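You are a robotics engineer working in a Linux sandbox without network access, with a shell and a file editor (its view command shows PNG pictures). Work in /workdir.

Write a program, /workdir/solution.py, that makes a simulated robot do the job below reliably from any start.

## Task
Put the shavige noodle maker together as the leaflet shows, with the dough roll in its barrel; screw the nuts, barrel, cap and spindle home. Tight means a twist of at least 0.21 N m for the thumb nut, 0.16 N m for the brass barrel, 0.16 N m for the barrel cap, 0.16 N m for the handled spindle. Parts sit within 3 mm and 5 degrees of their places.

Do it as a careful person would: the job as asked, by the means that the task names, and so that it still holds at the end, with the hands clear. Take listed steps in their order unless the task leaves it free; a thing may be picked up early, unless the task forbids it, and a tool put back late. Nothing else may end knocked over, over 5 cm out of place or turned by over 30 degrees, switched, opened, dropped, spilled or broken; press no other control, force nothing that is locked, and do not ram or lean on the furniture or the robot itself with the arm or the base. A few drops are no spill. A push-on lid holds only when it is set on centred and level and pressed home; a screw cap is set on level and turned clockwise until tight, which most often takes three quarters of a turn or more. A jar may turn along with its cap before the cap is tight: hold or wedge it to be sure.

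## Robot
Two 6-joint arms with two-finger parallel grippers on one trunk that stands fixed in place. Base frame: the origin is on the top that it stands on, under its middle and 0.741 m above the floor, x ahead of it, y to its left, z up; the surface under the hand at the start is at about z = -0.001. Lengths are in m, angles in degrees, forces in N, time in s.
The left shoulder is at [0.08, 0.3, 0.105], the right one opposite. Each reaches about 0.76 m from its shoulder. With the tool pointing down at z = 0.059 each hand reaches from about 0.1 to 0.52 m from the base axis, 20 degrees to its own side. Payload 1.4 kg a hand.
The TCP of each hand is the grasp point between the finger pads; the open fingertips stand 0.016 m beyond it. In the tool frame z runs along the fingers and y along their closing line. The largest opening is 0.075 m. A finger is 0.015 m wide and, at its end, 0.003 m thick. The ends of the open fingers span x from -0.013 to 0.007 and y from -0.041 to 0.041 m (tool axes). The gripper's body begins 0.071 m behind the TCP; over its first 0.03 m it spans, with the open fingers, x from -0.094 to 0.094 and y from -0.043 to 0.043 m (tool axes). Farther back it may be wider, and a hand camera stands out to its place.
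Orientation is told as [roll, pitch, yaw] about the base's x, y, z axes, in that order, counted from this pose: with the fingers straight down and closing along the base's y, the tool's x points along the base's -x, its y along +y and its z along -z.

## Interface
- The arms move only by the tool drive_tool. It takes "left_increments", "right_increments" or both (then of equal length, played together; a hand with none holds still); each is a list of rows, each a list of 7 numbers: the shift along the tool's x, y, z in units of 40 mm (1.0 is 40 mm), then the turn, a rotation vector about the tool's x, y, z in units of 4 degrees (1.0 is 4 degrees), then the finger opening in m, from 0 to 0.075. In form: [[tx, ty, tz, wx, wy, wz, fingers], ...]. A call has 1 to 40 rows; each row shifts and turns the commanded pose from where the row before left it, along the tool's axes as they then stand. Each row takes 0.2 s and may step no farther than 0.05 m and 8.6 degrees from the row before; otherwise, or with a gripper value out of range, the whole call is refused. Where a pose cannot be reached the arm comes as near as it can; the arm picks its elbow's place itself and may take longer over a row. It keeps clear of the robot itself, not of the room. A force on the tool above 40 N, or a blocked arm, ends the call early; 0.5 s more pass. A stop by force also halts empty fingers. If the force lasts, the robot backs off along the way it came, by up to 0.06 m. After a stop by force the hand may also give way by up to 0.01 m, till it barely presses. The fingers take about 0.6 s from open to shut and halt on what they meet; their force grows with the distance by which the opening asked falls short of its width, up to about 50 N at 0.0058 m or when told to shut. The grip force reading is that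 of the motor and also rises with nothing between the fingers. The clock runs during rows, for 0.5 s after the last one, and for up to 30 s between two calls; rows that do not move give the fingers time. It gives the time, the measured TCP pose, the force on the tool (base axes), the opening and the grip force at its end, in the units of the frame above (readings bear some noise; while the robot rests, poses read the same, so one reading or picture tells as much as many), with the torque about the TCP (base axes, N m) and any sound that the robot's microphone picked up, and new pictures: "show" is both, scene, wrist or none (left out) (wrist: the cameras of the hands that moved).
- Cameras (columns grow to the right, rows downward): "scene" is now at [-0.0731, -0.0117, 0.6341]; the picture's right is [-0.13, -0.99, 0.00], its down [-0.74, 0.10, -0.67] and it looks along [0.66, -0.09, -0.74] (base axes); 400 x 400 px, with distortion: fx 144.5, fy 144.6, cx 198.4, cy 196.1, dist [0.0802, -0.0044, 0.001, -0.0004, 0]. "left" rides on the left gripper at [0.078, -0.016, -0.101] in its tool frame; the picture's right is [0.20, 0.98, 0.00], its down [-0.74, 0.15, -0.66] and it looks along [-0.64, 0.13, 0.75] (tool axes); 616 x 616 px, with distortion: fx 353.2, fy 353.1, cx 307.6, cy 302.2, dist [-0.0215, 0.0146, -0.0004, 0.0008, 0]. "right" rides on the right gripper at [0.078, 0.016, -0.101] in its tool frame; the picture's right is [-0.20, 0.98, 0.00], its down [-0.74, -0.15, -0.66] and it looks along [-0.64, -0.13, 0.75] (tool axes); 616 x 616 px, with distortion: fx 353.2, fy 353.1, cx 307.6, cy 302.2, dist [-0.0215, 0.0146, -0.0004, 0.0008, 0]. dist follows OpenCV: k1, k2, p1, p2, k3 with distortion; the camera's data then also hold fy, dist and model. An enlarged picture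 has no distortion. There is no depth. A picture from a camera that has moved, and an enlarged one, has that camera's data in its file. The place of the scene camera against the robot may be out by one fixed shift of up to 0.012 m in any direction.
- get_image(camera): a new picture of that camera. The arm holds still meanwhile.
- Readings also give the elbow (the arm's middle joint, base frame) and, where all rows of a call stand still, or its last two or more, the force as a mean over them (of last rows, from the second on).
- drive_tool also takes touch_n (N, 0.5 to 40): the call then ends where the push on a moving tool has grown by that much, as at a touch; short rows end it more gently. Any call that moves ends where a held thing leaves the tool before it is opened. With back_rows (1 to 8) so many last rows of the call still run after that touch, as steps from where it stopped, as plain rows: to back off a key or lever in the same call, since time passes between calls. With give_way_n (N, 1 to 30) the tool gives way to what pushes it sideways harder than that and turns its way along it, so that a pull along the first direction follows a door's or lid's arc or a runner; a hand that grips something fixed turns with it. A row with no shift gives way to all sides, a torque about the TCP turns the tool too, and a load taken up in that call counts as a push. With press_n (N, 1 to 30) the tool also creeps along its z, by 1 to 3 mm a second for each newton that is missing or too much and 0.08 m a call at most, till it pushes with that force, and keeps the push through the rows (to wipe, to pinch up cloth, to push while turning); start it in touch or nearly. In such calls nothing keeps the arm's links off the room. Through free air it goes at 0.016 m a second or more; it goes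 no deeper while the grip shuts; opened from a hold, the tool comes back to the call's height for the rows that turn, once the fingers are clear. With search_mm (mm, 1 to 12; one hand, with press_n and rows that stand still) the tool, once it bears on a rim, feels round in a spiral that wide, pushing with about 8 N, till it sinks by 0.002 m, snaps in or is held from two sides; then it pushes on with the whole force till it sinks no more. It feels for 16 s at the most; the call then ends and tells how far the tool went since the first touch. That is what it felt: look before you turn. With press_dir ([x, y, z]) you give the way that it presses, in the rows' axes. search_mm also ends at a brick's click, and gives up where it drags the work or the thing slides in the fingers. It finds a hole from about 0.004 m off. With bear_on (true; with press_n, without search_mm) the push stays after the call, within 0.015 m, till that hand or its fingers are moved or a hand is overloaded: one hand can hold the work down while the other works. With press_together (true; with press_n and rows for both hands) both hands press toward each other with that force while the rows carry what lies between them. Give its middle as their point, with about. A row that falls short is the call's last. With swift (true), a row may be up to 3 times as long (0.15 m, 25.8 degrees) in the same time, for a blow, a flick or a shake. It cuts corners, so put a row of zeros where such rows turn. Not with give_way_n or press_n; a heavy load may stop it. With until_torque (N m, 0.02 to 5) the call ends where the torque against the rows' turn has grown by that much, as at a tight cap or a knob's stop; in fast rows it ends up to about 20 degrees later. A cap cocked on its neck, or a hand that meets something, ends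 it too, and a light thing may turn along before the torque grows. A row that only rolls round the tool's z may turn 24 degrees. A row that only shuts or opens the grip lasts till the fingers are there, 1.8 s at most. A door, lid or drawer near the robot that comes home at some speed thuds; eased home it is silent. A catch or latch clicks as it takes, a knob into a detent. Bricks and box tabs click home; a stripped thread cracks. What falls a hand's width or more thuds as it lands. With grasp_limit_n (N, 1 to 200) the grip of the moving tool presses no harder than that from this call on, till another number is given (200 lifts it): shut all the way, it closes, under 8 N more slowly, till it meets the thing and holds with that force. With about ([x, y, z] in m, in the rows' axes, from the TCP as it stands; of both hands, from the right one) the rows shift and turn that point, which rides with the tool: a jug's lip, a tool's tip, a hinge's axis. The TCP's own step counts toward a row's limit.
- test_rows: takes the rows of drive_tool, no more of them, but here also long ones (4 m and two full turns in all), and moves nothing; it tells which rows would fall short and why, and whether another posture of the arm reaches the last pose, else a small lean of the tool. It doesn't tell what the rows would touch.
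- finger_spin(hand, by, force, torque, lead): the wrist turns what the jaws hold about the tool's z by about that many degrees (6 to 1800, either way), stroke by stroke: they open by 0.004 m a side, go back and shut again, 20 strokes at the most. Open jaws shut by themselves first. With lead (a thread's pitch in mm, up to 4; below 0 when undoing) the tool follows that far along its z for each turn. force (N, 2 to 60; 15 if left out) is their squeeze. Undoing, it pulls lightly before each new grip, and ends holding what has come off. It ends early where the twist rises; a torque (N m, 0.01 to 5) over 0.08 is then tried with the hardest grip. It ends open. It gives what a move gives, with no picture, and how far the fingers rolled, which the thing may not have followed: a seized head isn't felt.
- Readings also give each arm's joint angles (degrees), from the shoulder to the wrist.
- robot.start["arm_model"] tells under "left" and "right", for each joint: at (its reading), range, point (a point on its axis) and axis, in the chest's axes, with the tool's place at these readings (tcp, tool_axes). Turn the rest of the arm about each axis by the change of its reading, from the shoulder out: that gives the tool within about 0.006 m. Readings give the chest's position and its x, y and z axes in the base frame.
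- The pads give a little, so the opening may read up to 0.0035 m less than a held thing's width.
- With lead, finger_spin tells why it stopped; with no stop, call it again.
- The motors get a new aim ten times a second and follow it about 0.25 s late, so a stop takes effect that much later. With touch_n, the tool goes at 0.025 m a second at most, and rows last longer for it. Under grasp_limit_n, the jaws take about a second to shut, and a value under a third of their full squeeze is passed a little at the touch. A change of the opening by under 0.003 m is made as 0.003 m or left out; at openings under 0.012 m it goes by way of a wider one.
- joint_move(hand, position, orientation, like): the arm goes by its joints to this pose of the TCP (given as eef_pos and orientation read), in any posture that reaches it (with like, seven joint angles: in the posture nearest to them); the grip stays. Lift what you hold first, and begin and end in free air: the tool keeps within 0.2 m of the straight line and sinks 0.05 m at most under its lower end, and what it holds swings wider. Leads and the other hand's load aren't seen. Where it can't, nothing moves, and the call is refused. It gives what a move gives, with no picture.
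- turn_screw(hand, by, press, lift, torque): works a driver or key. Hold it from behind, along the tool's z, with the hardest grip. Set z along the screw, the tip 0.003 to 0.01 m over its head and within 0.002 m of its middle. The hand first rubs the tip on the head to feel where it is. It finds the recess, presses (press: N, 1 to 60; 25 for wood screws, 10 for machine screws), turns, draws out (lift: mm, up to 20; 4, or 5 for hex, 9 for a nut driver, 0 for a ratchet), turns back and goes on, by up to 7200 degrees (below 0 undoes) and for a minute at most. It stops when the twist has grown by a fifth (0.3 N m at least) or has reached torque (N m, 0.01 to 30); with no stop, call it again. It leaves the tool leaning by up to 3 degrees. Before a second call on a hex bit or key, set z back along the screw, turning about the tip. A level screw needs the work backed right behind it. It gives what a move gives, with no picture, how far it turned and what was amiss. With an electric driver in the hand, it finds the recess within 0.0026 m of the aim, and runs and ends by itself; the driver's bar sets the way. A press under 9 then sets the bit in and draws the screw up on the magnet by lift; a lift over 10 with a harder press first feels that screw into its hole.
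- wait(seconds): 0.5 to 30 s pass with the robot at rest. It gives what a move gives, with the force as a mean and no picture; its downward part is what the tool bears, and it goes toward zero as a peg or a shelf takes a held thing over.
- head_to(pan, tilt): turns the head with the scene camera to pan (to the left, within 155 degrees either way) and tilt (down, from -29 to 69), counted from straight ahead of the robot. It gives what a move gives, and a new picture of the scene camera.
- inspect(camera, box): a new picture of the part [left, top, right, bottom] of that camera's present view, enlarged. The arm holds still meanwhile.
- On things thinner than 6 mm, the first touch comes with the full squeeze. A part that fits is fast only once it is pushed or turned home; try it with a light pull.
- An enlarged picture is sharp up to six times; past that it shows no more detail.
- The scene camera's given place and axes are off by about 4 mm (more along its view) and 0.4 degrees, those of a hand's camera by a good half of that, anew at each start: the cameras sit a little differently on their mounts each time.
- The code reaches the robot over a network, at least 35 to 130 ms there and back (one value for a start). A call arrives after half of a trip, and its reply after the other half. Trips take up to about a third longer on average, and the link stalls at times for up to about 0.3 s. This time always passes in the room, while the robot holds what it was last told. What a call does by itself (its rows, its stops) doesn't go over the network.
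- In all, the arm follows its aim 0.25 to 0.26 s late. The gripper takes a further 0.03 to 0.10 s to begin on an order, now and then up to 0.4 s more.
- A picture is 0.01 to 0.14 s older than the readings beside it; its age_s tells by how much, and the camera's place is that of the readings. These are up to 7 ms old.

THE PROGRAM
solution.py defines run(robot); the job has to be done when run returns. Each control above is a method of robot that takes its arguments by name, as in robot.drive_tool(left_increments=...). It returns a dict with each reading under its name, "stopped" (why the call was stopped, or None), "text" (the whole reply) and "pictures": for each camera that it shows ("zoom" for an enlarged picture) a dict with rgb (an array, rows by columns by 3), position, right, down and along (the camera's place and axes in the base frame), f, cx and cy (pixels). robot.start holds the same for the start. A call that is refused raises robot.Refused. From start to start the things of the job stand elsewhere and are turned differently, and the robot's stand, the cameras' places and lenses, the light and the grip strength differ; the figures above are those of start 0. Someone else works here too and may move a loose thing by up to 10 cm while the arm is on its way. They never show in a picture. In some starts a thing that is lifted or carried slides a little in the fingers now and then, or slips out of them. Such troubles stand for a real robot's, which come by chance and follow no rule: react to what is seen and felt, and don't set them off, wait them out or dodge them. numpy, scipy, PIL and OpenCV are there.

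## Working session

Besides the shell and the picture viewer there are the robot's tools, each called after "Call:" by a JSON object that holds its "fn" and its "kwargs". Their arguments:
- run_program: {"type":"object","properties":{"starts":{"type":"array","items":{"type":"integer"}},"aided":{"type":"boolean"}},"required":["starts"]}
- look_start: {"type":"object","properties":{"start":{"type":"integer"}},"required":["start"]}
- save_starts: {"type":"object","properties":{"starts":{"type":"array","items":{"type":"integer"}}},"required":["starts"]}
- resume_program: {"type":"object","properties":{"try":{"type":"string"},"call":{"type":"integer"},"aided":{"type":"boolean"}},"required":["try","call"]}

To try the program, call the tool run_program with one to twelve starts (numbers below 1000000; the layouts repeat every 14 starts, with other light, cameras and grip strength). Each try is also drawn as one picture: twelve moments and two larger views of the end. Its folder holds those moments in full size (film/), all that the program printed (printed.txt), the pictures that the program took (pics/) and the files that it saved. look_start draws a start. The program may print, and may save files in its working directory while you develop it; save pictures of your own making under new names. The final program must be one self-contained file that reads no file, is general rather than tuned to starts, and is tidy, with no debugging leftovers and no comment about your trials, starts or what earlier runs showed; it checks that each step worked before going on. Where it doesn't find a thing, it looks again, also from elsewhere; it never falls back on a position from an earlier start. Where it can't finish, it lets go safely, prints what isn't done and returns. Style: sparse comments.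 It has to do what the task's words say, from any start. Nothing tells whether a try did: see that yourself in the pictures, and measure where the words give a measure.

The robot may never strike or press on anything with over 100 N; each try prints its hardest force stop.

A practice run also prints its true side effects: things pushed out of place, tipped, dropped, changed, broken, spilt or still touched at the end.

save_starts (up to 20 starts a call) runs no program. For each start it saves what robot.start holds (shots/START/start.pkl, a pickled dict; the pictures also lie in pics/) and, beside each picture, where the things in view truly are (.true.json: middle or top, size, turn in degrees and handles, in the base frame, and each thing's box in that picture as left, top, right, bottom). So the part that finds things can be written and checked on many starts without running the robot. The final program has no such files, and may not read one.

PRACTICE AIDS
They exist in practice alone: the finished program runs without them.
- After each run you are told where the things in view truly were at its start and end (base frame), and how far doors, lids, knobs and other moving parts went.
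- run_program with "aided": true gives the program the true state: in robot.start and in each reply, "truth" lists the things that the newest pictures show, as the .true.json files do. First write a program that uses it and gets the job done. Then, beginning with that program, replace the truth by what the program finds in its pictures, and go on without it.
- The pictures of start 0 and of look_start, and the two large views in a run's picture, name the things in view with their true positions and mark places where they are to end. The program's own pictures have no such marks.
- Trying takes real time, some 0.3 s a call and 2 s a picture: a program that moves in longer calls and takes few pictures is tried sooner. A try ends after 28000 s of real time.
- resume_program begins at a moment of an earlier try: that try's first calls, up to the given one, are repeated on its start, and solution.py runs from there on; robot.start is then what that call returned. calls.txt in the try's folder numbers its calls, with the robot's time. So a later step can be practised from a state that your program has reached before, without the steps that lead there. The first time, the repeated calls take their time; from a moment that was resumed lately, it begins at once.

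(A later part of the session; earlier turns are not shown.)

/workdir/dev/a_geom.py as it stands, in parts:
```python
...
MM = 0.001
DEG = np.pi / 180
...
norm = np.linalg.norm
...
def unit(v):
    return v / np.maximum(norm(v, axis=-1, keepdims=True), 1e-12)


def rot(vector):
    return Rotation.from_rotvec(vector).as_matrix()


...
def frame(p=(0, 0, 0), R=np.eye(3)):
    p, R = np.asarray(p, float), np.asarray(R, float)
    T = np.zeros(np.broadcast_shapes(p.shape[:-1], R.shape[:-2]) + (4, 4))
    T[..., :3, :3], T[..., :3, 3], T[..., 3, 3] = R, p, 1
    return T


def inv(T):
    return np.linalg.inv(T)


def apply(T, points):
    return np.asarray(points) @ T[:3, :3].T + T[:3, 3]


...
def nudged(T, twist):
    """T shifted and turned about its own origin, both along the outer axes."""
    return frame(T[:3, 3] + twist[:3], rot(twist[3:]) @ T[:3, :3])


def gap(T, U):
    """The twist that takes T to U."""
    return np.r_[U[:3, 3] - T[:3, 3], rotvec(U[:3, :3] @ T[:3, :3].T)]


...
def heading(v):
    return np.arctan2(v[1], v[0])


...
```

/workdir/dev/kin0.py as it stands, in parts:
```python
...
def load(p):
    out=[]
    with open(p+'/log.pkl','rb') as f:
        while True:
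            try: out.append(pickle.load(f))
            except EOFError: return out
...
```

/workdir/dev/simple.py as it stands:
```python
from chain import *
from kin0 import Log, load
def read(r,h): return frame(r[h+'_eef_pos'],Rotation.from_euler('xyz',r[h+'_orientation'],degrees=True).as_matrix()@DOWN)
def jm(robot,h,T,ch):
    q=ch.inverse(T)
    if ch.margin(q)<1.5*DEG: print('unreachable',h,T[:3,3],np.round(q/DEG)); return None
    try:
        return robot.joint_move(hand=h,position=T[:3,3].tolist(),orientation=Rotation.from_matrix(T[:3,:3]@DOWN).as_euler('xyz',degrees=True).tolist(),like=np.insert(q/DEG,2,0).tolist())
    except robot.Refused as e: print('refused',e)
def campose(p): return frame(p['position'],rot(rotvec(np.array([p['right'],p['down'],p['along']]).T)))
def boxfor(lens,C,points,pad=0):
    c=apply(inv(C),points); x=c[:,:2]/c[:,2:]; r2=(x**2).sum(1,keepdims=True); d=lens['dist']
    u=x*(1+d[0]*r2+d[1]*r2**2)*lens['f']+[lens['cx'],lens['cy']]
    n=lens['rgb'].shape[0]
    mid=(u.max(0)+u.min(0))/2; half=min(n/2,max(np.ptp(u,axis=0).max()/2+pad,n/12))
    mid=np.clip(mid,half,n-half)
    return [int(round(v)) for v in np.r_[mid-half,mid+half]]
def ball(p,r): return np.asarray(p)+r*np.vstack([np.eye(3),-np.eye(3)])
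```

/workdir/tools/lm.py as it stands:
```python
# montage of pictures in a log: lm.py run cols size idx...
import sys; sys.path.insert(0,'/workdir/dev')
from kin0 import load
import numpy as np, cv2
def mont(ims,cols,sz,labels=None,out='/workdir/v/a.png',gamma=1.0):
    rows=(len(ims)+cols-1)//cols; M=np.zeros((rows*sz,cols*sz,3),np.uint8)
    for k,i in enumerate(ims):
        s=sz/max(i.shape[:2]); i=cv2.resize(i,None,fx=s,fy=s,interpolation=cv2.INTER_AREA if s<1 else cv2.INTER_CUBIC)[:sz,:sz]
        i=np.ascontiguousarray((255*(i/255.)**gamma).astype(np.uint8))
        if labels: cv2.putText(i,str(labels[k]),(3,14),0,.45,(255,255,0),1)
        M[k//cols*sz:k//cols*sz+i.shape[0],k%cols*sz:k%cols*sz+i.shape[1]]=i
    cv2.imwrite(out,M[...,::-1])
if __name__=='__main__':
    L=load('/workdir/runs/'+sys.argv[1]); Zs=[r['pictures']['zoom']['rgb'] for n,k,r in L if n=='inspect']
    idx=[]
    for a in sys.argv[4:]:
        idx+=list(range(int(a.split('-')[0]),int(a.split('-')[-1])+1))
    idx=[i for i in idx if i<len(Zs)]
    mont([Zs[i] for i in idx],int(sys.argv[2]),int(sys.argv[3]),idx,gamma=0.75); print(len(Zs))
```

View /workdir/v/a.png

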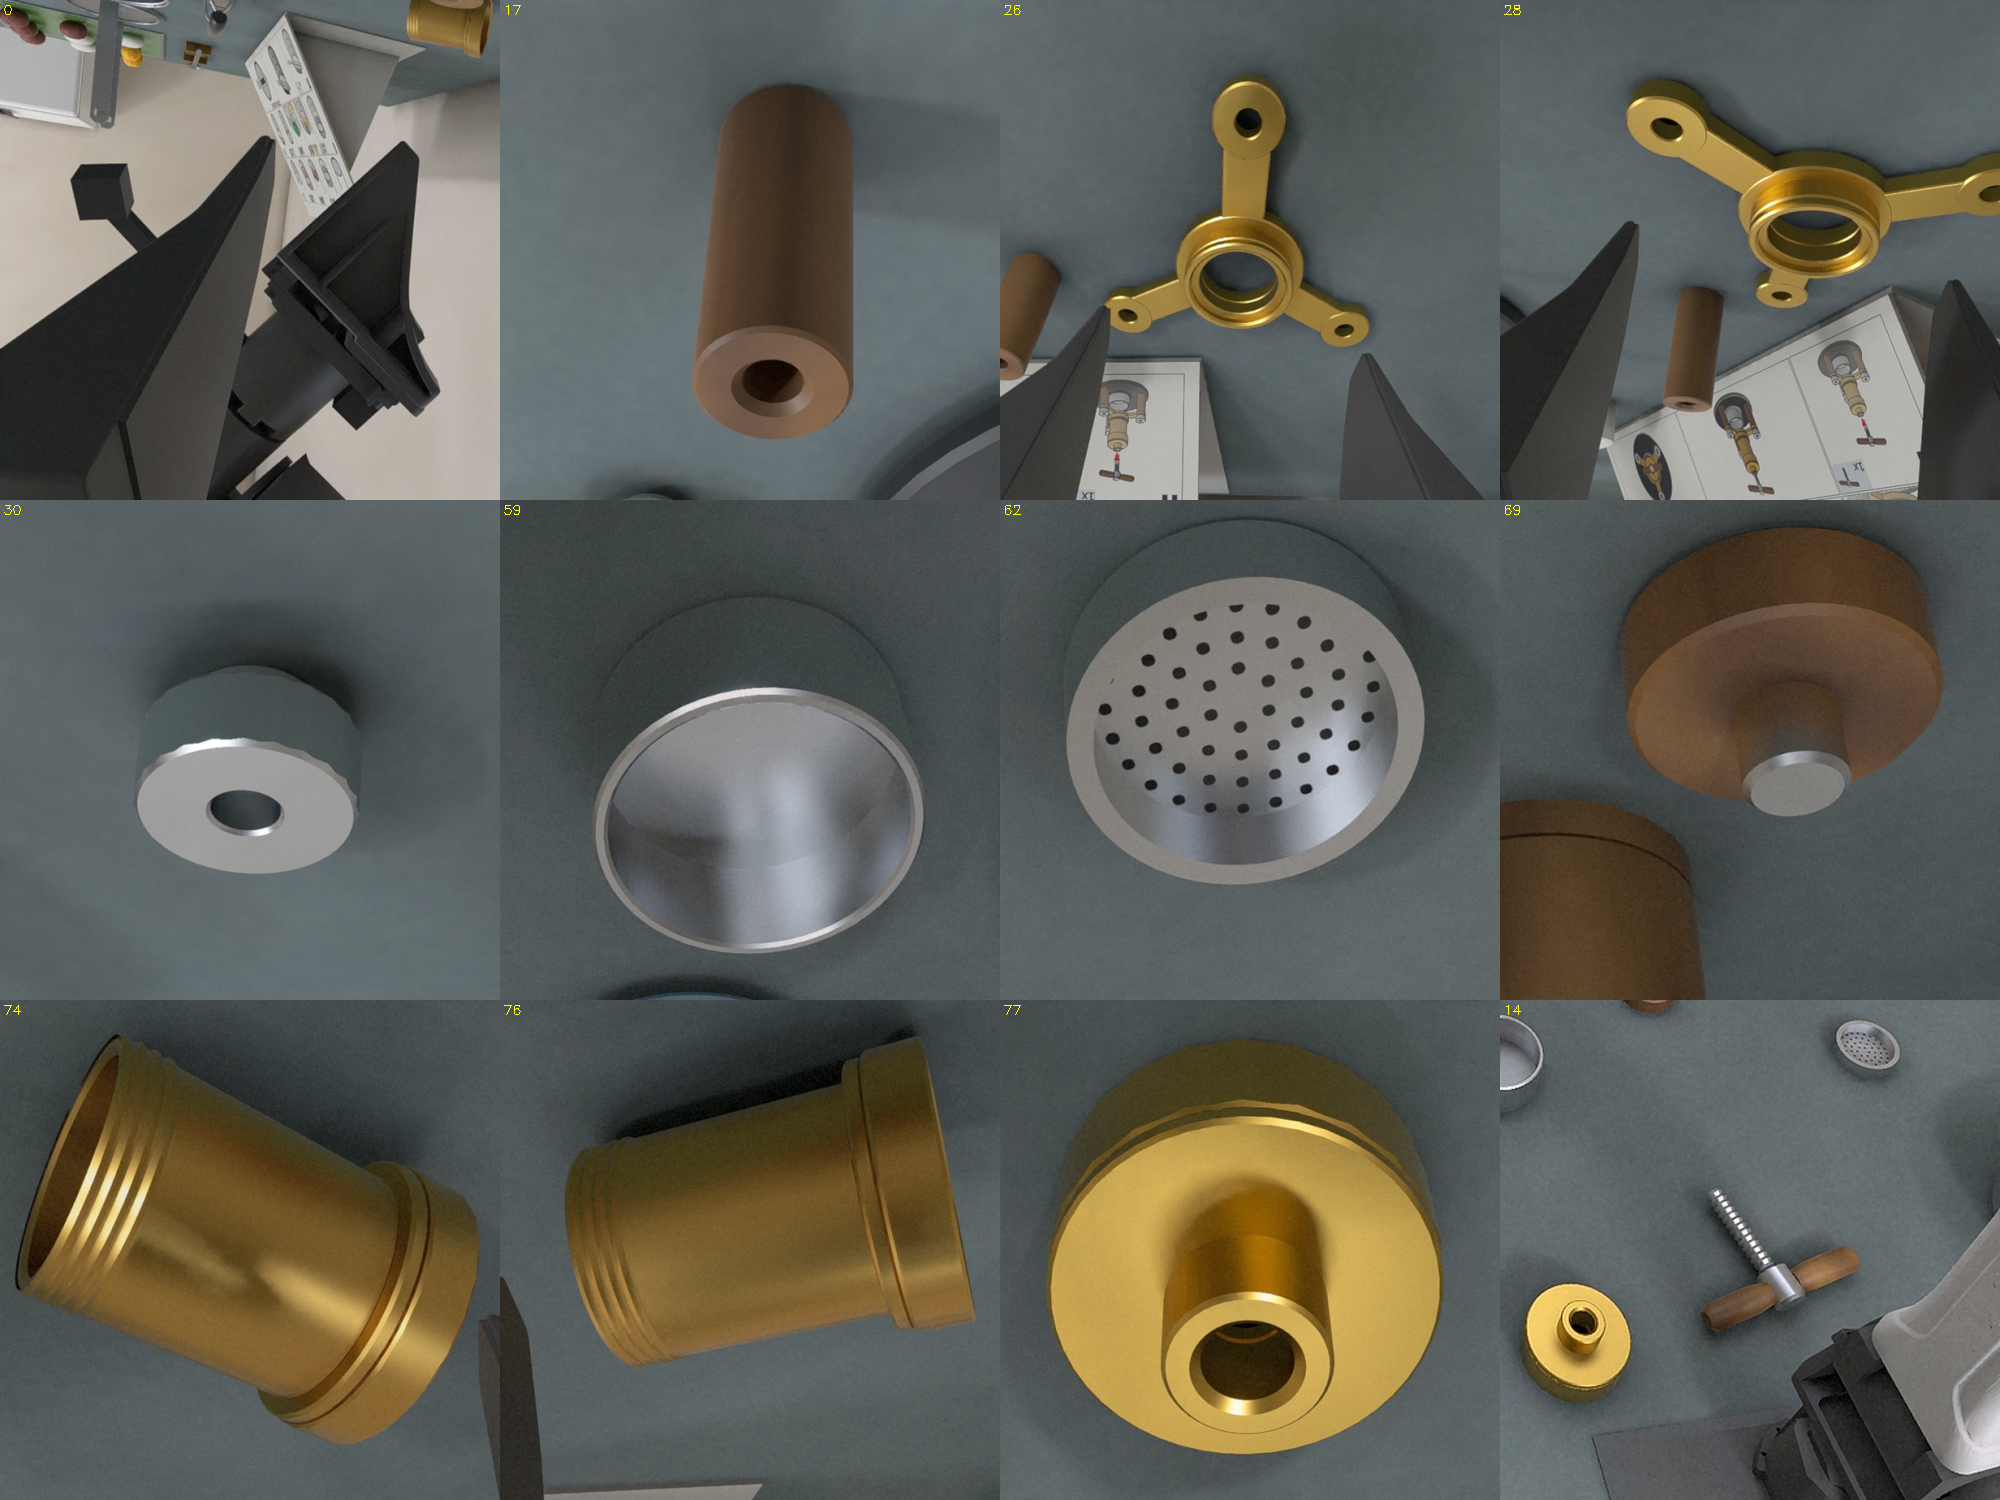

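```bash
cd /workdir; cat > dev/b_solids.py <<'E'
from a_geom import *


class Turned:
    """A solid of revolution. Profile rows: radius and height in mm, and how well that rim shows."""

    def __init__(self, profile, at=np.eye(4), flank=1.0):
        profile = np.array(profile, float)
        self.r, self.z, self.weight = profile[:, 0] * MM, profile[:, 1] * MM, profile[:, 2]
        self.dr, self.dz = np.roll(self.r, -1) - self.r, np.roll(self.z, -1) - self.z
        self.normal = unit(np.c_[self.dz, -self.dr])
        self.at, self.back, self.flank = at, inv(at), flank
        self.middle = Z * (self.z.max() + self.z.min()) / 2
        self.reach = np.hypot(self.r.max(), np.ptp(self.z) / 2)

    def ring(self, r, z, angle):
        r, z, angle = np.broadcast_arrays(r, z, angle)
        return apply(self.at, np.c_[r * np.cos(angle), r * np.sin(angle), z])

    def edges(self, eye, step):
        """Rows of point, tangent and weight along the rims and flanks."""
        eye, rows = apply(self.back, eye), [np.zeros((0, 7))]
        lift = 2e-5 * unit(self.normal + np.roll(self.normal, 1, 0))
        for k in np.flatnonzero(self.weight):
            n = int(np.clip(2 * np.pi * self.r[k] / step, 10, 160))
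            angle = np.arange(n) * 2 * np.pi / n
            along = np.c_[-np.sin(angle), np.cos(angle), 0 * angle] @ self.at[:3, :3].T
            rows.append(np.c_[self.ring(self.r[k] + lift[k, 0], self.z[k] + lift[k, 1], angle), along,
                              np.full(n, self.weight[k])])
        for k in np.flatnonzero((self.dz > 2.5 * MM) & (self.flank > 0)):
            nr, nz = self.normal[k]
            cos = (nr * self.r[k] - nz * (eye[2] - self.z[k])) / (nr * np.hypot(*eye[:2]) + 1e-12)
            if abs(cos) < 1:
                n = max(2, int(self.dz[k] * np.hypot(*eye[:2]) / norm(eye) / step))
                s = (np.arange(n) + 0.5) / n
                for sign in (-1, 1):
                    p = self.ring(self.r[k] + s * self.dr[k] + 2e-5, self.z[k] + s * self.dz[k],
                                  heading(eye) + sign * np.arccos(cos))
                    rows.append(np.c_[p, np.tile(unit(p[-1] - p[0]), (n, 1)), np.full(n, self.flank)])
        return np.vstack(rows)

    def hides(self, eye, points):
        p = apply(self.back, points)
        d = apply(self.back, eye) - p
        hidden = norm(np.cross(p - self.middle, unit(d)), axis=1) < self.reach
        p, d = p[hidden].T[..., None], d[hidden].T[..., None]
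        flat = self.dz == 0
        with np.errstate(all="ignore"):
            t = (self.z[flat] - p[2]) / d[2]
            s = (np.hypot(p[0] + t * d[0], p[1] + t * d[1]) - self.r[flat]) / self.dr[flat]
            hit = ((t > 0) & (t < 1) & (s >= 0) & (s <= 1)).any(1)
            z, dz, slope = self.z[~flat], self.dz[~flat], self.dr[~flat] / self.dz[~flat]
            r, dr = self.r[~flat] + slope * (p[2] - z), slope * d[2]
            a, b = d[0] ** 2 + d[1] ** 2 - dr ** 2, p[0] * d[0] + p[1] * d[1] - r * dr
            root = np.sqrt(b ** 2 - a * (p[0] ** 2 + p[1] ** 2 - r ** 2))
            for t in ((root - b) / a, (-root - b) / a):
                s = (p[2] + t * d[2] - z) / dz
                hit |= ((t > 0) & (t < 1) & (s >= 0) & (s <= 1)).any(1)
        hidden[hidden] = hit
        return hidden

    def skin(self, step):
        rings = []
        for r, z, dr, dz, out in zip(self.r, self.z, self.dr, self.dz, 1e-4 * self.normal):
            n = int(np.ceil(np.hypot(dr, dz) / step)) if r + dr / 2 > 0 else 0
            for s in (np.arange(n) + 0.5) / max(n, 1):
                m = max(4, int(2 * np.pi * (r + s * dr) / step))
                rings.append(self.ring(r + s * dr + out[0], z + s * dz + out[1], np.arange(m) * 2 * np.pi / m))
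        return np.vstack(rings)

    def distance(self, points):
        p = apply(self.back, points)
        r, z = np.hypot(p[..., :1], p[..., 1:2]) - self.r, p[..., 2:] - self.z
        s = np.clip((r * self.dr + z * self.dz) / (self.dr ** 2 + self.dz ** 2), 0, 1)
        crossings = ((z >= 0) != (z >= self.dz)) & ((r * self.dz - z * self.dr) * self.dz < 0)
        return np.hypot(r - s * self.dr, z - s * self.dz).min(-1) * (1 - 2 * (crossings.sum(-1) % 2))


class Block:
    """A convex solid from its corners in mm; lines name the pairs of corners whose edges show."""

    def __init__(self, corners, at=np.eye(4), lines=()):
        self.corners = apply(at, np.array(corners, float) * MM)
        hull = ConvexHull(self.corners)
        self.planes, self.faces, self.lines = np.unique(hull.equations.round(7), axis=0), hull.simplices, lines

    def edges(self, eye, step):
        rows = [np.zeros((0, 7))]
        for line in self.lines:
            a, b = self.corners[list(line)]
            n = max(2, int(norm(b - a) / step))
            p = a + np.outer((np.arange(n) + 0.5) / n, b - a)
            rows.append(np.c_[p + 2e-3 * (p - self.corners.mean(0)), np.tile(unit(b - a), (n, 1)), np.ones(n)])
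        return np.vstack(rows)

    def hides(self, eye, points):
        near, far = points @ self.planes[:, :3].T + self.planes[:, 3], self.planes @ np.r_[eye, 1]
        t = near / np.where(near == far, 1e-12, near - far)
        enter, leave = np.where(near > 0, t, 0).max(1), np.where(far > 0, t, 1).min(1)
        return (enter < leave) & ~((near > 0) & (far > 0)).any(1)

    def skin(self, step):
        points = [self.corners]
        for a, b, c in self.corners[self.faces]:
            n = int(max(norm(b - a), norm(c - a), norm(c - b)) / step) + 1
            i, j = np.triu_indices(n + 1)
            points.append(a + np.outer(i / n, b - a) + np.outer(1 - j / n, c - a))
        points = np.vstack(points)
        return points[np.unique(np.round(points / step), axis=0, return_index=True)[1]]

    def distance(self, points):
        return (points @ self.planes[:, :3].T + self.planes[:, 3]).max(-1)


def box(xs, ys, zs):
    return [(x, y, z) for x in xs for y in ys for z in zs]


def hidden(bodies, eye, points):
    """Which points lie behind one of the bodies, given as (solids, pose)."""
    mask = np.zeros(len(points), bool)
    for solids, pose in bodies:
        back = inv(pose)
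        local_eye, local = apply(back, eye), apply(back, points)
        for solid in solids:
            mask[~mask] = solid.hides(local_eye, local[~mask])
    return mask
E
cat > dev/c_shapes.py <<'E'
from b_solids import *

THIRDS = [frame(R=rot(Z * a * DEG)) for a in (0, 120, 240)]
STUDS = [T @ frame((0.066, 0, 0)) for T in THIRDS]
ACROSS = frame((0, 0, 0.066), rot(Y * np.pi / 2))
SHAPES = {
    "base": [Turned([(0, 0, 0), (85, 0, .5), (85, 6, 1), (83, 8, .5), (0, 8, 0)]),
             Turned([(32.5, 8, .5), (36, 8, .5), (36, 11, .5), (34, 11, .5)], flank=0)]
    + [Turned([(0, 8, 0), (4, 8, .5), (4, 76, 0), (0, 76, 0)], T, .7) for T in STUDS]
    + [Turned([(0, 76, 0), (4, 76, 3), (4, 93.5, 0), (2.8, 95, 3), (0, 95, 0)], T, 3) for T in STUDS],
    "cup": [Turned([(0, 0, 0), (31, 0, .5), (31, 29.3, 0), (30.4, 30, 1), (29, 30, 1), (28.5, 29, 0),
                    (28.5, 2, 0), (0, 2, 0)], flank=.3)],
    "leg": [Turned([(4.7, 0, 0), (12, 0, 1), (12, 59, .5), (11, 60, .5), (6.2, 60, .5), (4.7, 58, 1)])],
    "collar": [Turned([(17, 0, 0), (30, 0, 1), (30, 8, 1), (25, 8, 0), (25, 19, .5), (24, 20, .5), (21.3, 20, .5),
                       (21.3, 8, 0), (17, 8, .5)])]
    + [Turned([(5, 0, .5), (13, 0, 1), (13, 8, 1), (5, 8, 2)], T) for T in STUDS]
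    + [Block(box((28, 57), (-9, 9), (0, 7)), T, [(0, 4), (1, 5), (2, 6), (3, 7)]) for T in THIRDS],
    "nut": [Turned([(4.3, 0, 0), (13.6, 0, .3), (13.6, 15, 0), (12.8, 16, 1), (4.8, 16, 0), (4.3, 15.4, 1)], flank=.2)],
    "sieve": [Turned([(0, 0, 0), (20.5, 0, .4), (20.5, 12, 1), (17.5, 12, .5), (17.5, 2, 0), (0, 2, 0)], flank=.2)],
    "barrel": [Turned([(26, 0, .5), (29.3, 0, 1), (29.3, 15, .5), (24.6, 17, .5), (24.6, 74, .5), (21.5, 75, 1),
                       (21.5, 12, 0), (26, 12, 0)])],
    "dough": [Turned([(0, 0, 0), (19, 0, 1), (19, 36, 1), (0, 36, 0)])],
    "piston": [Turned([(0, 0, 0), (20.5, 0, 1), (20.5, 13, 1), (19.5, 14, 0), (0, 14, 0)]),
               Turned([(0, 14, 0), (7, 14, 0), (7, 24.5, 1), (6, 25.5, 1), (0, 25.5, 0)], flank=.2)],
    "cap": [Turned([(26, 0, .5), (29.3, 0, 1), (29.3, 24, .5), (28.3, 25, .7), (11, 25, .2), (11, 40, .5), (10, 41, 1), (7.3, 41, .5),
                    (6, 39.5, 1), (6, 21, 0), (26, 21, 0)])],
    "holder": [Turned([(0, 0, 0), (26, 0, 1), (26, 35, 1), (25, 36, 0), (7, 36, 1), (7, 6, 0), (0, 6, 0)])],
    "spindle": [Turned([(0, 0, 0), (5.2, 0, 1), (5.2, 55, 0), (9, 55, 1), (9, 76, 0), (8, 77, 1), (0, 77, 0)], flank=.7),
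                Turned([(0, -52, 0), (7, -52, 1), (9, -46, 0), (10, -30, 0), (8, -9, 0), (8, 9, 0), (10, 30, 0), (9, 46, 0), (7, 52, 1), (0, 52, 0)], ACROSS)],
}
E
cat > dev/d_vision.py <<'E'
from c_shapes import *


class View:
    """An undistorted picture, the pose of its camera and the bodies that may stand in the way."""

    BINS = 12

    def __init__(self, rgb, f, centre, pose, screens=(), valid=None):
        self.rgb, self.f, self.centre, self.pose = rgb, f, np.array(centre, float), pose
        self.screens = list(screens)
        self.valid = np.ones(rgb.shape[:2], bool) if valid is None else valid
        smooth = cv2.GaussianBlur(np.sqrt(rgb.astype(np.float32) + 8), (0, 0), 0.8)
        self.gx, self.gy = (cv2.Scharr(smooth, cv2.CV_32F, k, 1 - k) / 32 for k in (1, 0))
        self.grain = max(0.03, np.median(norm(self.gx[::3, ::3], axis=2)[self.valid[::3, ::3]]))
        self.maps = {}

    def project(self, points):
        c = (points - self.pose[:3, 3]) @ self.pose[:3, :3]
        return c[..., :2] / np.maximum(c[..., 2:], 1e-4) * self.f + self.centre

    def on_plane(self, pixels, z):
        x = (np.asarray(pixels, float) - self.centre) / self.f
        rays = np.concatenate([x, np.ones_like(x[..., :1])], -1) @ self.pose[:3, :3].T
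        return self.pose[:3, 3] + rays * (z - self.pose[2, 3]) / rays[..., 2:]

    def sees(self, points):
        u, v = np.round(self.project(points)).astype(int).T
        seen = (u > 2) & (v > 2) & (u < self.valid.shape[1] - 3) & (v < self.valid.shape[0] - 3)
        seen[seen] = self.valid[v[seen], u[seen]]
        seen[seen] = ~hidden(self.screens, self.pose[:3, 3], points[seen])
        return seen

    def edge_maps(self, cell):
        """For each direction, how near an edge of that direction is, on a grid of cell pixels."""
        if cell not in self.maps:
            xx, yy, xy = (cv2.GaussianBlur(cv2.transform(a * b, np.ones((1, 3))), (0, 0), 0.7) for a, b in
                          ((self.gx, self.gx), (self.gy, self.gy), (self.gx, self.gy)))
            power, angle = cv2.cartToPolar(xx - yy, 2 * xy)
            strength, maps = power / (power + float(4.5 * self.grain) ** 2), []
            for k in range(self.BINS):
                m = strength * np.exp(4 * np.cos(angle - 2 * np.pi * k / self.BINS) - 4)
                m = cv2.dilate(m, np.ones((cell | 1, cell | 1)))[::cell, ::cell]
                maps.append(np.pad(cv2.GaussianBlur(m, (0, 0), 0.8), 1))
            self.maps[cell] = np.array(maps)
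        return self.maps[cell]

    def edges_across(self, pixels, normals, reach):
        """Offsets and strengths of the edges met along each normal."""
        steps = np.arange(-reach - 1, reach + 2)
        where = (pixels[:, None] + steps[:, None] * normals[:, None]).astype(np.float32)
        gx, gy = (cv2.remap(g, where, None, cv2.INTER_LINEAR) for g in (self.gx, self.gy))
        nx, ny = normals.T[..., None, None]
        across, along = norm(gx * nx + gy * ny, axis=2), norm(gy * nx - gx * ny, axis=2)
        a, b, c = across[:, :-2], across[:, 1:-1], across[:, 2:]
        power = np.maximum(b ** 2 - 4 * along[:, 1:-1] ** 2, 0) * (b > a) * (b >= c)
        offsets = steps[1:-1] + np.clip((c - a) / np.maximum(4 * b - 2 * a - 2 * c, 1e-6), -0.5, 0.5)
        return offsets, power / (power + (3 * self.grain) ** 2)


class Outline:
    """The edges of a body as one view should show them."""

    def __init__(self, solids, pose, view, spacing=5):
        eye = view.pose[:3, 3]
        local_eye = apply(inv(pose), eye)
        rows = np.vstack([s.edges(local_eye, spacing * norm(local_eye) / view.f) for s in solids])
        rows = rows[~hidden([(solids, np.eye(4))], local_eye, rows[:, :3])]
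        self.whole = rows[:, 6].sum()
        rows = rows[view.sees(apply(pose, rows[:, :3]))]
        self.points, self.weights = apply(pose, rows[:, :3]), rows[:, 6]
        self.pixels = view.project(self.points)
        along = view.project(self.points + 1e-5 * rows[:, 3:6] @ pose[:3, :3].T) - self.pixels
        self.normals = unit(along[:, ::-1] * [1, -1])
        moves = [*np.eye(3)] + [np.cross(axis, self.points - pose[:3, 3]) for axis in np.eye(3)]
        self.flow = np.stack([(view.project(self.points + 1e-6 * m) - self.pixels) / 1e-6 for m in moves], -1)


class Fit:
    """A body's pose pulled onto the edges in some views.

    score is the share of its unhidden edges that the pictures show, seen the share that is unhidden,
    and info the inverse covariance that the pictures give for a twist of the pose.
    """

    def __init__(self, solids, pose, prior, views, widths=(4, 1.6, 0.8), start=None):
        self.pose = pose if start is None else start
        self.score, self.seen, self.info = 0.0, 0.0, np.zeros((6, 6))
        stiffness = inv(prior + 1e-12 * np.eye(6))
        for width in widths:
            lines = [(Outline(solids, self.pose, v), v) for v in views]
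            whole = sum(o.whole for o, _ in lines)
            lines = [(o, v) for o, v in lines if len(o.weights) > 5]
            if not lines:
                self.score = self.seen = 0.0
                return
            found = [v.edges_across(o.pixels, o.normals, int(3 * width) + 2) for o, v in lines]
            offsets, strengths = (np.vstack(column) for column in zip(*found))
            slope = np.vstack([np.einsum("nk,nkj->nj", o.normals, o.flow) for o, _ in lines])
            weights = np.concatenate([o.weights for o, _ in lines])
            trust = min(1.0, 60 / weights.sum())
            away, twist = gap(pose, self.pose), np.zeros(6)
            for sigma in np.maximum(width * np.array([1, 1, 0.85, 0.7, 0.6, 0.5, 0.5]), 0.7):
                misses = offsets - (slope @ twist)[:, None]
                likely = strengths * np.exp(-0.5 * (misses / sigma) ** 2)
                total = likely.sum(1)
                pull = weights * trust / (total + 0.15) / max(sigma / 1.4, 0.7) ** 2
                self.info = slope.T @ (slope * (pull * total)[:, None])
                push = slope.T @ (pull * (likely * misses).sum(1)) - stiffness @ (away + twist)
                twist = twist + np.linalg.solve(self.info + stiffness, push)
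            self.pose = nudged(self.pose, twist)
            misses = offsets - (slope @ twist)[:, None]
            self.score = np.average((strengths * np.exp(-0.5 * (misses / 1.3) ** 2)).max(1), weights=weights)
            self.seen = weights.sum() / whole


def spread(shift, turn):
    """A covariance from deviations in mm and degrees, one for all axes or one for each."""
    return np.diag(np.r_[np.ones(3) * shift * MM, np.ones(3) * turn * DEG] ** 2)


def slide(solids, pose, prior, view, cell, keep):
    """The best places for a body's outline when it is slid over the picture, as (score, pose)."""
    line = Outline(solids, pose, view, 3 + cell)
    if len(line.weights) < 8:
        return []
    pick = slice(None, None, len(line.weights) // 260 + 1)
    flow = np.average(line.flow, 0, line.weights)
    scatter = flow @ prior @ flow.T + np.eye(2)
    limit = np.minimum(3 * np.sqrt(np.diag(scatter)), 300) // cell + 1
    grid = cell * np.stack(np.meshgrid(*(np.arange(-n, n + 1) for n in limit)), -1)
    far = np.einsum("...i,ij,...j", grid, inv(scatter), grid)
    gain, near = prior @ flow.T @ inv(scatter), far < 10
    maps = view.edge_maps(cell)
    where = (line.pixels[pick, :, None] + line.flow[pick] @ gain @ grid[near].T) / cell + 1.5
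    u, v = (np.clip(where[:, k], 0, maps.shape[2 - k] - 1).astype(int) for k in (0, 1))
    bins = np.round(np.arctan2(*line.normals[pick].T[::-1]) / np.pi * View.BINS).astype(int) % View.BINS
    score = np.zeros(far.shape)
    score[near] = np.average(maps[bins[:, None], v, u], 0, line.weights[pick]) * (1 - 0.008 * far[near])
    peaks = np.argwhere((score == ndimage.maximum_filter(score, 5)) & (score > 0.75 * score.max()))
    peaks = sorted(map(tuple, peaks), key=lambda at: -score[at])[:keep]
    return [(score[at], nudged(pose, gain @ grid[at])) for at in peaks]


def locate(solids, guesses, prior, views, cell=4, keep=3):
    """The best fit of a body near any of the guessed poses."""
    starts = [(score, guess, start) for guess in guesses
              for score, start in slide(solids, guess, prior, views[0], cell, keep)]
    starts = sorted(starts, key=lambda s: -s[0])[:keep] or [(0, guesses[0], guesses[0])]
    widths = (1.2 * cell, 0.6 * cell, 1.4, 0.8)
    return max((Fit(solids, guess, prior, views, widths, start) for _, guess, start in starts),
               key=lambda fit: fit.score)
E
cat > dev/dbg.py <<'E'
import sys,time; sys.path.insert(0,'/workdir/tools')
from d_vision import *
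from simple import read, campose, load, Chain
from lm import mont
np.set_printoptions(precision=2,suppress=True,linewidth=200)
U=np.r_[[MM]*3,[DEG]*3]
def views(run):
    out=[]; L=load('/workdir/runs/'+run); last=L[0][2]
    for n,k,r in L:
        if isinstance(r,dict) and 'left_eef_pos' in r: last=r
        if n=='inspect':
            p=r['pictures']['zoom']; out.append((p,k['camera'],last))
    return L[0][2],out
def mk(p): return View(p['rgb'],p['f'],(p['cx'],p['cy']),campose(p))
def draw(view,bodies,crop=True,sz=500,gamma=.75):
    ls=[Outline(s,T,view,4) for s,T in bodies]; px=np.vstack([l.pixels for l in ls]+[np.zeros((0,2))])
    H,W=view.rgb.shape[:2]
    if crop and len(px): mid=(px.max(0)+px.min(0))/2; half=np.ptp(px,axis=0).max()/2+10
    else: mid=np.array([W,H])/2; half=max(W,H)/2
    s=sz/2/half; A=np.array([[s,0,sz/2-s*mid[0]],[0,s,sz/2-s*mid[1]]])
    im=cv2.warpAffine((255*(view.rgb/255.)**gamma).astype(np.uint8),A,(sz,sz),flags=cv2.INTER_CUBIC)
    for l,c in zip(ls,[(255,0,0),(0,255,0),(0,255,255),(255,0,255)]*20):
        for u in l.pixels*s+A[:,2]: cv2.circle(im,tuple(np.round(u*16).astype(int)),10,c,-1,cv2.LINE_AA,4)
    return im
E
cat > /tmp/a.py <<'E'
import sys; sys.path.insert(0,'/workdir/dev')
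from dbg import *
import pickle
s,V=views('006_start0')
B=frame((.329,-.049,-.001),rot(Z*-3*DEG))
ims=[];lab=[];res=[]
for i in [15]+list(range(35,59))+list(range(81,105)):
    v=mk(V[i][0]); t=time.time()
    f=locate(SHAPES['base'],[B],spread(12,3),[v],cell=6 if i>15 else 2,keep=4)
    res.append((i,f.pose,f.score))
    print(i,'%.2f %.2f %.2fs'%(f.score,f.seen,time.time()-t),gap(B,f.pose)/U,end=' | ' if i%2 else '\n')
    if i in (15,36,38,40,84,97): ims.append(draw(v,[(SHAPES['base'],f.pose)],sz=640)); lab.append(i)
mont(ims,3,640,lab); pickle.dump(res,open('/tmp/base.pkl','wb'))
E
python3 /tmp/a.py
```

```text
15 0.76 1.00 0.07s [ 2.12  3.42  3.27 -0.21 -0.68 -0.15] | 35 0.54 0.87 0.06s [ 2.93 -1.19  4.38 -1.55  0.03  1.82] | 36 0.57 0.89 0.05s [ 0.15 -0.46  2.14 -1.36  0.69  2.07]
37 0.62 0.80 0.06s [ 0.06  3.21  0.08 -0.74  0.87  1.93] | 38 0.59 0.83 0.06s [ 5.66 -1.51  1.63 -1.04 -0.23  2.16]
39 0.64 0.81 0.06s [ 2.15 -1.35  3.62 -0.44  1.21  2.02] | 40 0.56 0.85 0.05s [ 3.38 -0.04  1.43 -0.8  -0.88  2.06]
41 0.65 0.77 0.06s [ 2.21 -0.27  5.24 -1.12 -0.03  1.54] | 42 0.73 0.94 0.05s [ 4.12  1.35  2.38 -0.42  0.8   1.89]
43 0.54 0.88 0.06s [ 0.23  0.76  4.73 -1.69 -0.47  1.87] | 44 0.63 0.87 0.06s [ 7.9   1.19  2.12 -0.81 -1.03  2.1 ]
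45 0.59 0.85 0.05s [-0.55  1.2   2.65 -1.14  0.53  1.85] | 46 0.61 0.84 0.06s [ 0.34  1.88  2.63 -1.4   0.31  1.82]
47 0.56 0.84 0.06s [ 2.88 -1.13  1.89 -1.58 -0.36  2.3 ] | 48 0.71 0.86 0.05s [-0.81  2.96  3.97 -0.76  0.23  1.72]
49 0.59 0.90 0.05s [ 4.42 -2.8   2.93 -1.3  -1.11  1.7 ] | 50 0.62 0.99 0.06s [ 7.37  2.71  1.53 -0.6   0.28  2.18]
51 0.55 0.98 0.05s [-0.31  1.81  0.73 -0.71  1.05  2.04] | 52 0.62 0.90 0.05s [-1.91  1.6   2.29 -0.75  0.7   1.79]
53 0.61 0.86 0.06s [ 0.46 -0.15  3.1  -0.52 -0.38  1.93] | 54 0.51 0.91 0.06s [ 0.12 -0.97  2.12 -1.    0.55  1.88]
55 0.65 0.65 0.06s [ 0.03  1.88  3.   -1.15  0.42  1.83] | 56 0.51 0.93 0.06s [-0.76  0.51 -1.08 -1.28  1.3   1.91]
57 0.46 0.88 0.06s [ 5.54 -1.63  3.58 -1.48 -1.07  1.44] | 58 0.54 0.97 0.06s [ 1.45  0.96  0.28 -0.39  1.56  1.94]
81 0.56 0.92 0.05s [ 3.59 -4.93  2.7  -1.5  -1.    2.25] | 82 0.60 0.87 0.05s [ 6.83 -1.48 10.38 -1.97 -0.08  2.87]
83 0.52 0.93 0.06s [ 4.82 -3.36  3.9  -1.48 -0.36  2.65] | 84 0.50 0.91 0.05s [ 4.81 -3.66  3.53 -0.64 -0.75  2.44]
85 0.46 0.92 0.06s [ 5.49 -3.25  3.93 -1.23 -1.6   2.15] | 86 0.59 0.80 0.05s [ 0.23 -0.84  3.17 -0.1  -0.78  2.53]
87 0.55 0.67 0.06s [ 4.92 -6.7   3.57 -1.13 -0.49  2.6 ] | 88 0.57 0.85 0.06s [ 2.04 -2.42  0.57 -0.72 -1.18  2.07]
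89 0.52 0.98 0.06s [ 0.92 -2.49  3.42 -0.55 -0.45  2.85] | 90 0.52 0.90 0.06s [ 1.8  -2.76  1.64 -1.18 -0.7   2.15]
91 0.56 0.78 0.05s [ 1.35 -2.86  2.8  -0.48 -0.92  2.73] | 92 0.47 0.80 0.05s [ 2.19 -3.25  0.34  0.46 -0.82  2.28]
93 0.51 0.59 0.06s [ 3.86 -4.37  2.57 -0.78 -0.89  2.74] | 94 0.49 0.91 0.06s [ 4.61 -3.7   0.41 -1.48 -1.11  1.9 ]
95 0.57 0.88 0.05s [ 2.25 -3.78  2.51 -1.   -0.66  2.8 ] | 96 0.57 0.78 0.06s [-0.51 -5.06  3.07 -0.58 -0.28  2.65]
97 0.43 0.92 0.06s [ 2.26 -2.66  3.24 -1.03  0.11  0.55] | 98 0.51 0.86 0.06s [ 4.9  -3.56  0.61 -2.25 -1.09  2.01]
99 0.51 0.70 0.06s [ 0.48 -1.41  2.46  0.31 -1.03  2.19] | 100 0.49 0.97 0.06s [ 6.12 -2.71  2.48 -2.03 -0.78  1.72]
101 0.53 0.87 0.05s [ 5.41 -4.92  3.14 -1.2  -0.98  2.15] | 102 0.47 0.93 0.06s [ 2.51 -1.09 -1.33 -0.21 -1.54  2.08]
103 0.52 0.87 0.06s [ 4.73 -3.42  2.03 -1.84 -1.09  2.39] | 104 0.60 0.87 0.05s [ 4.92 -3.53  6.47 -1.27 -0.53  2.84]
```

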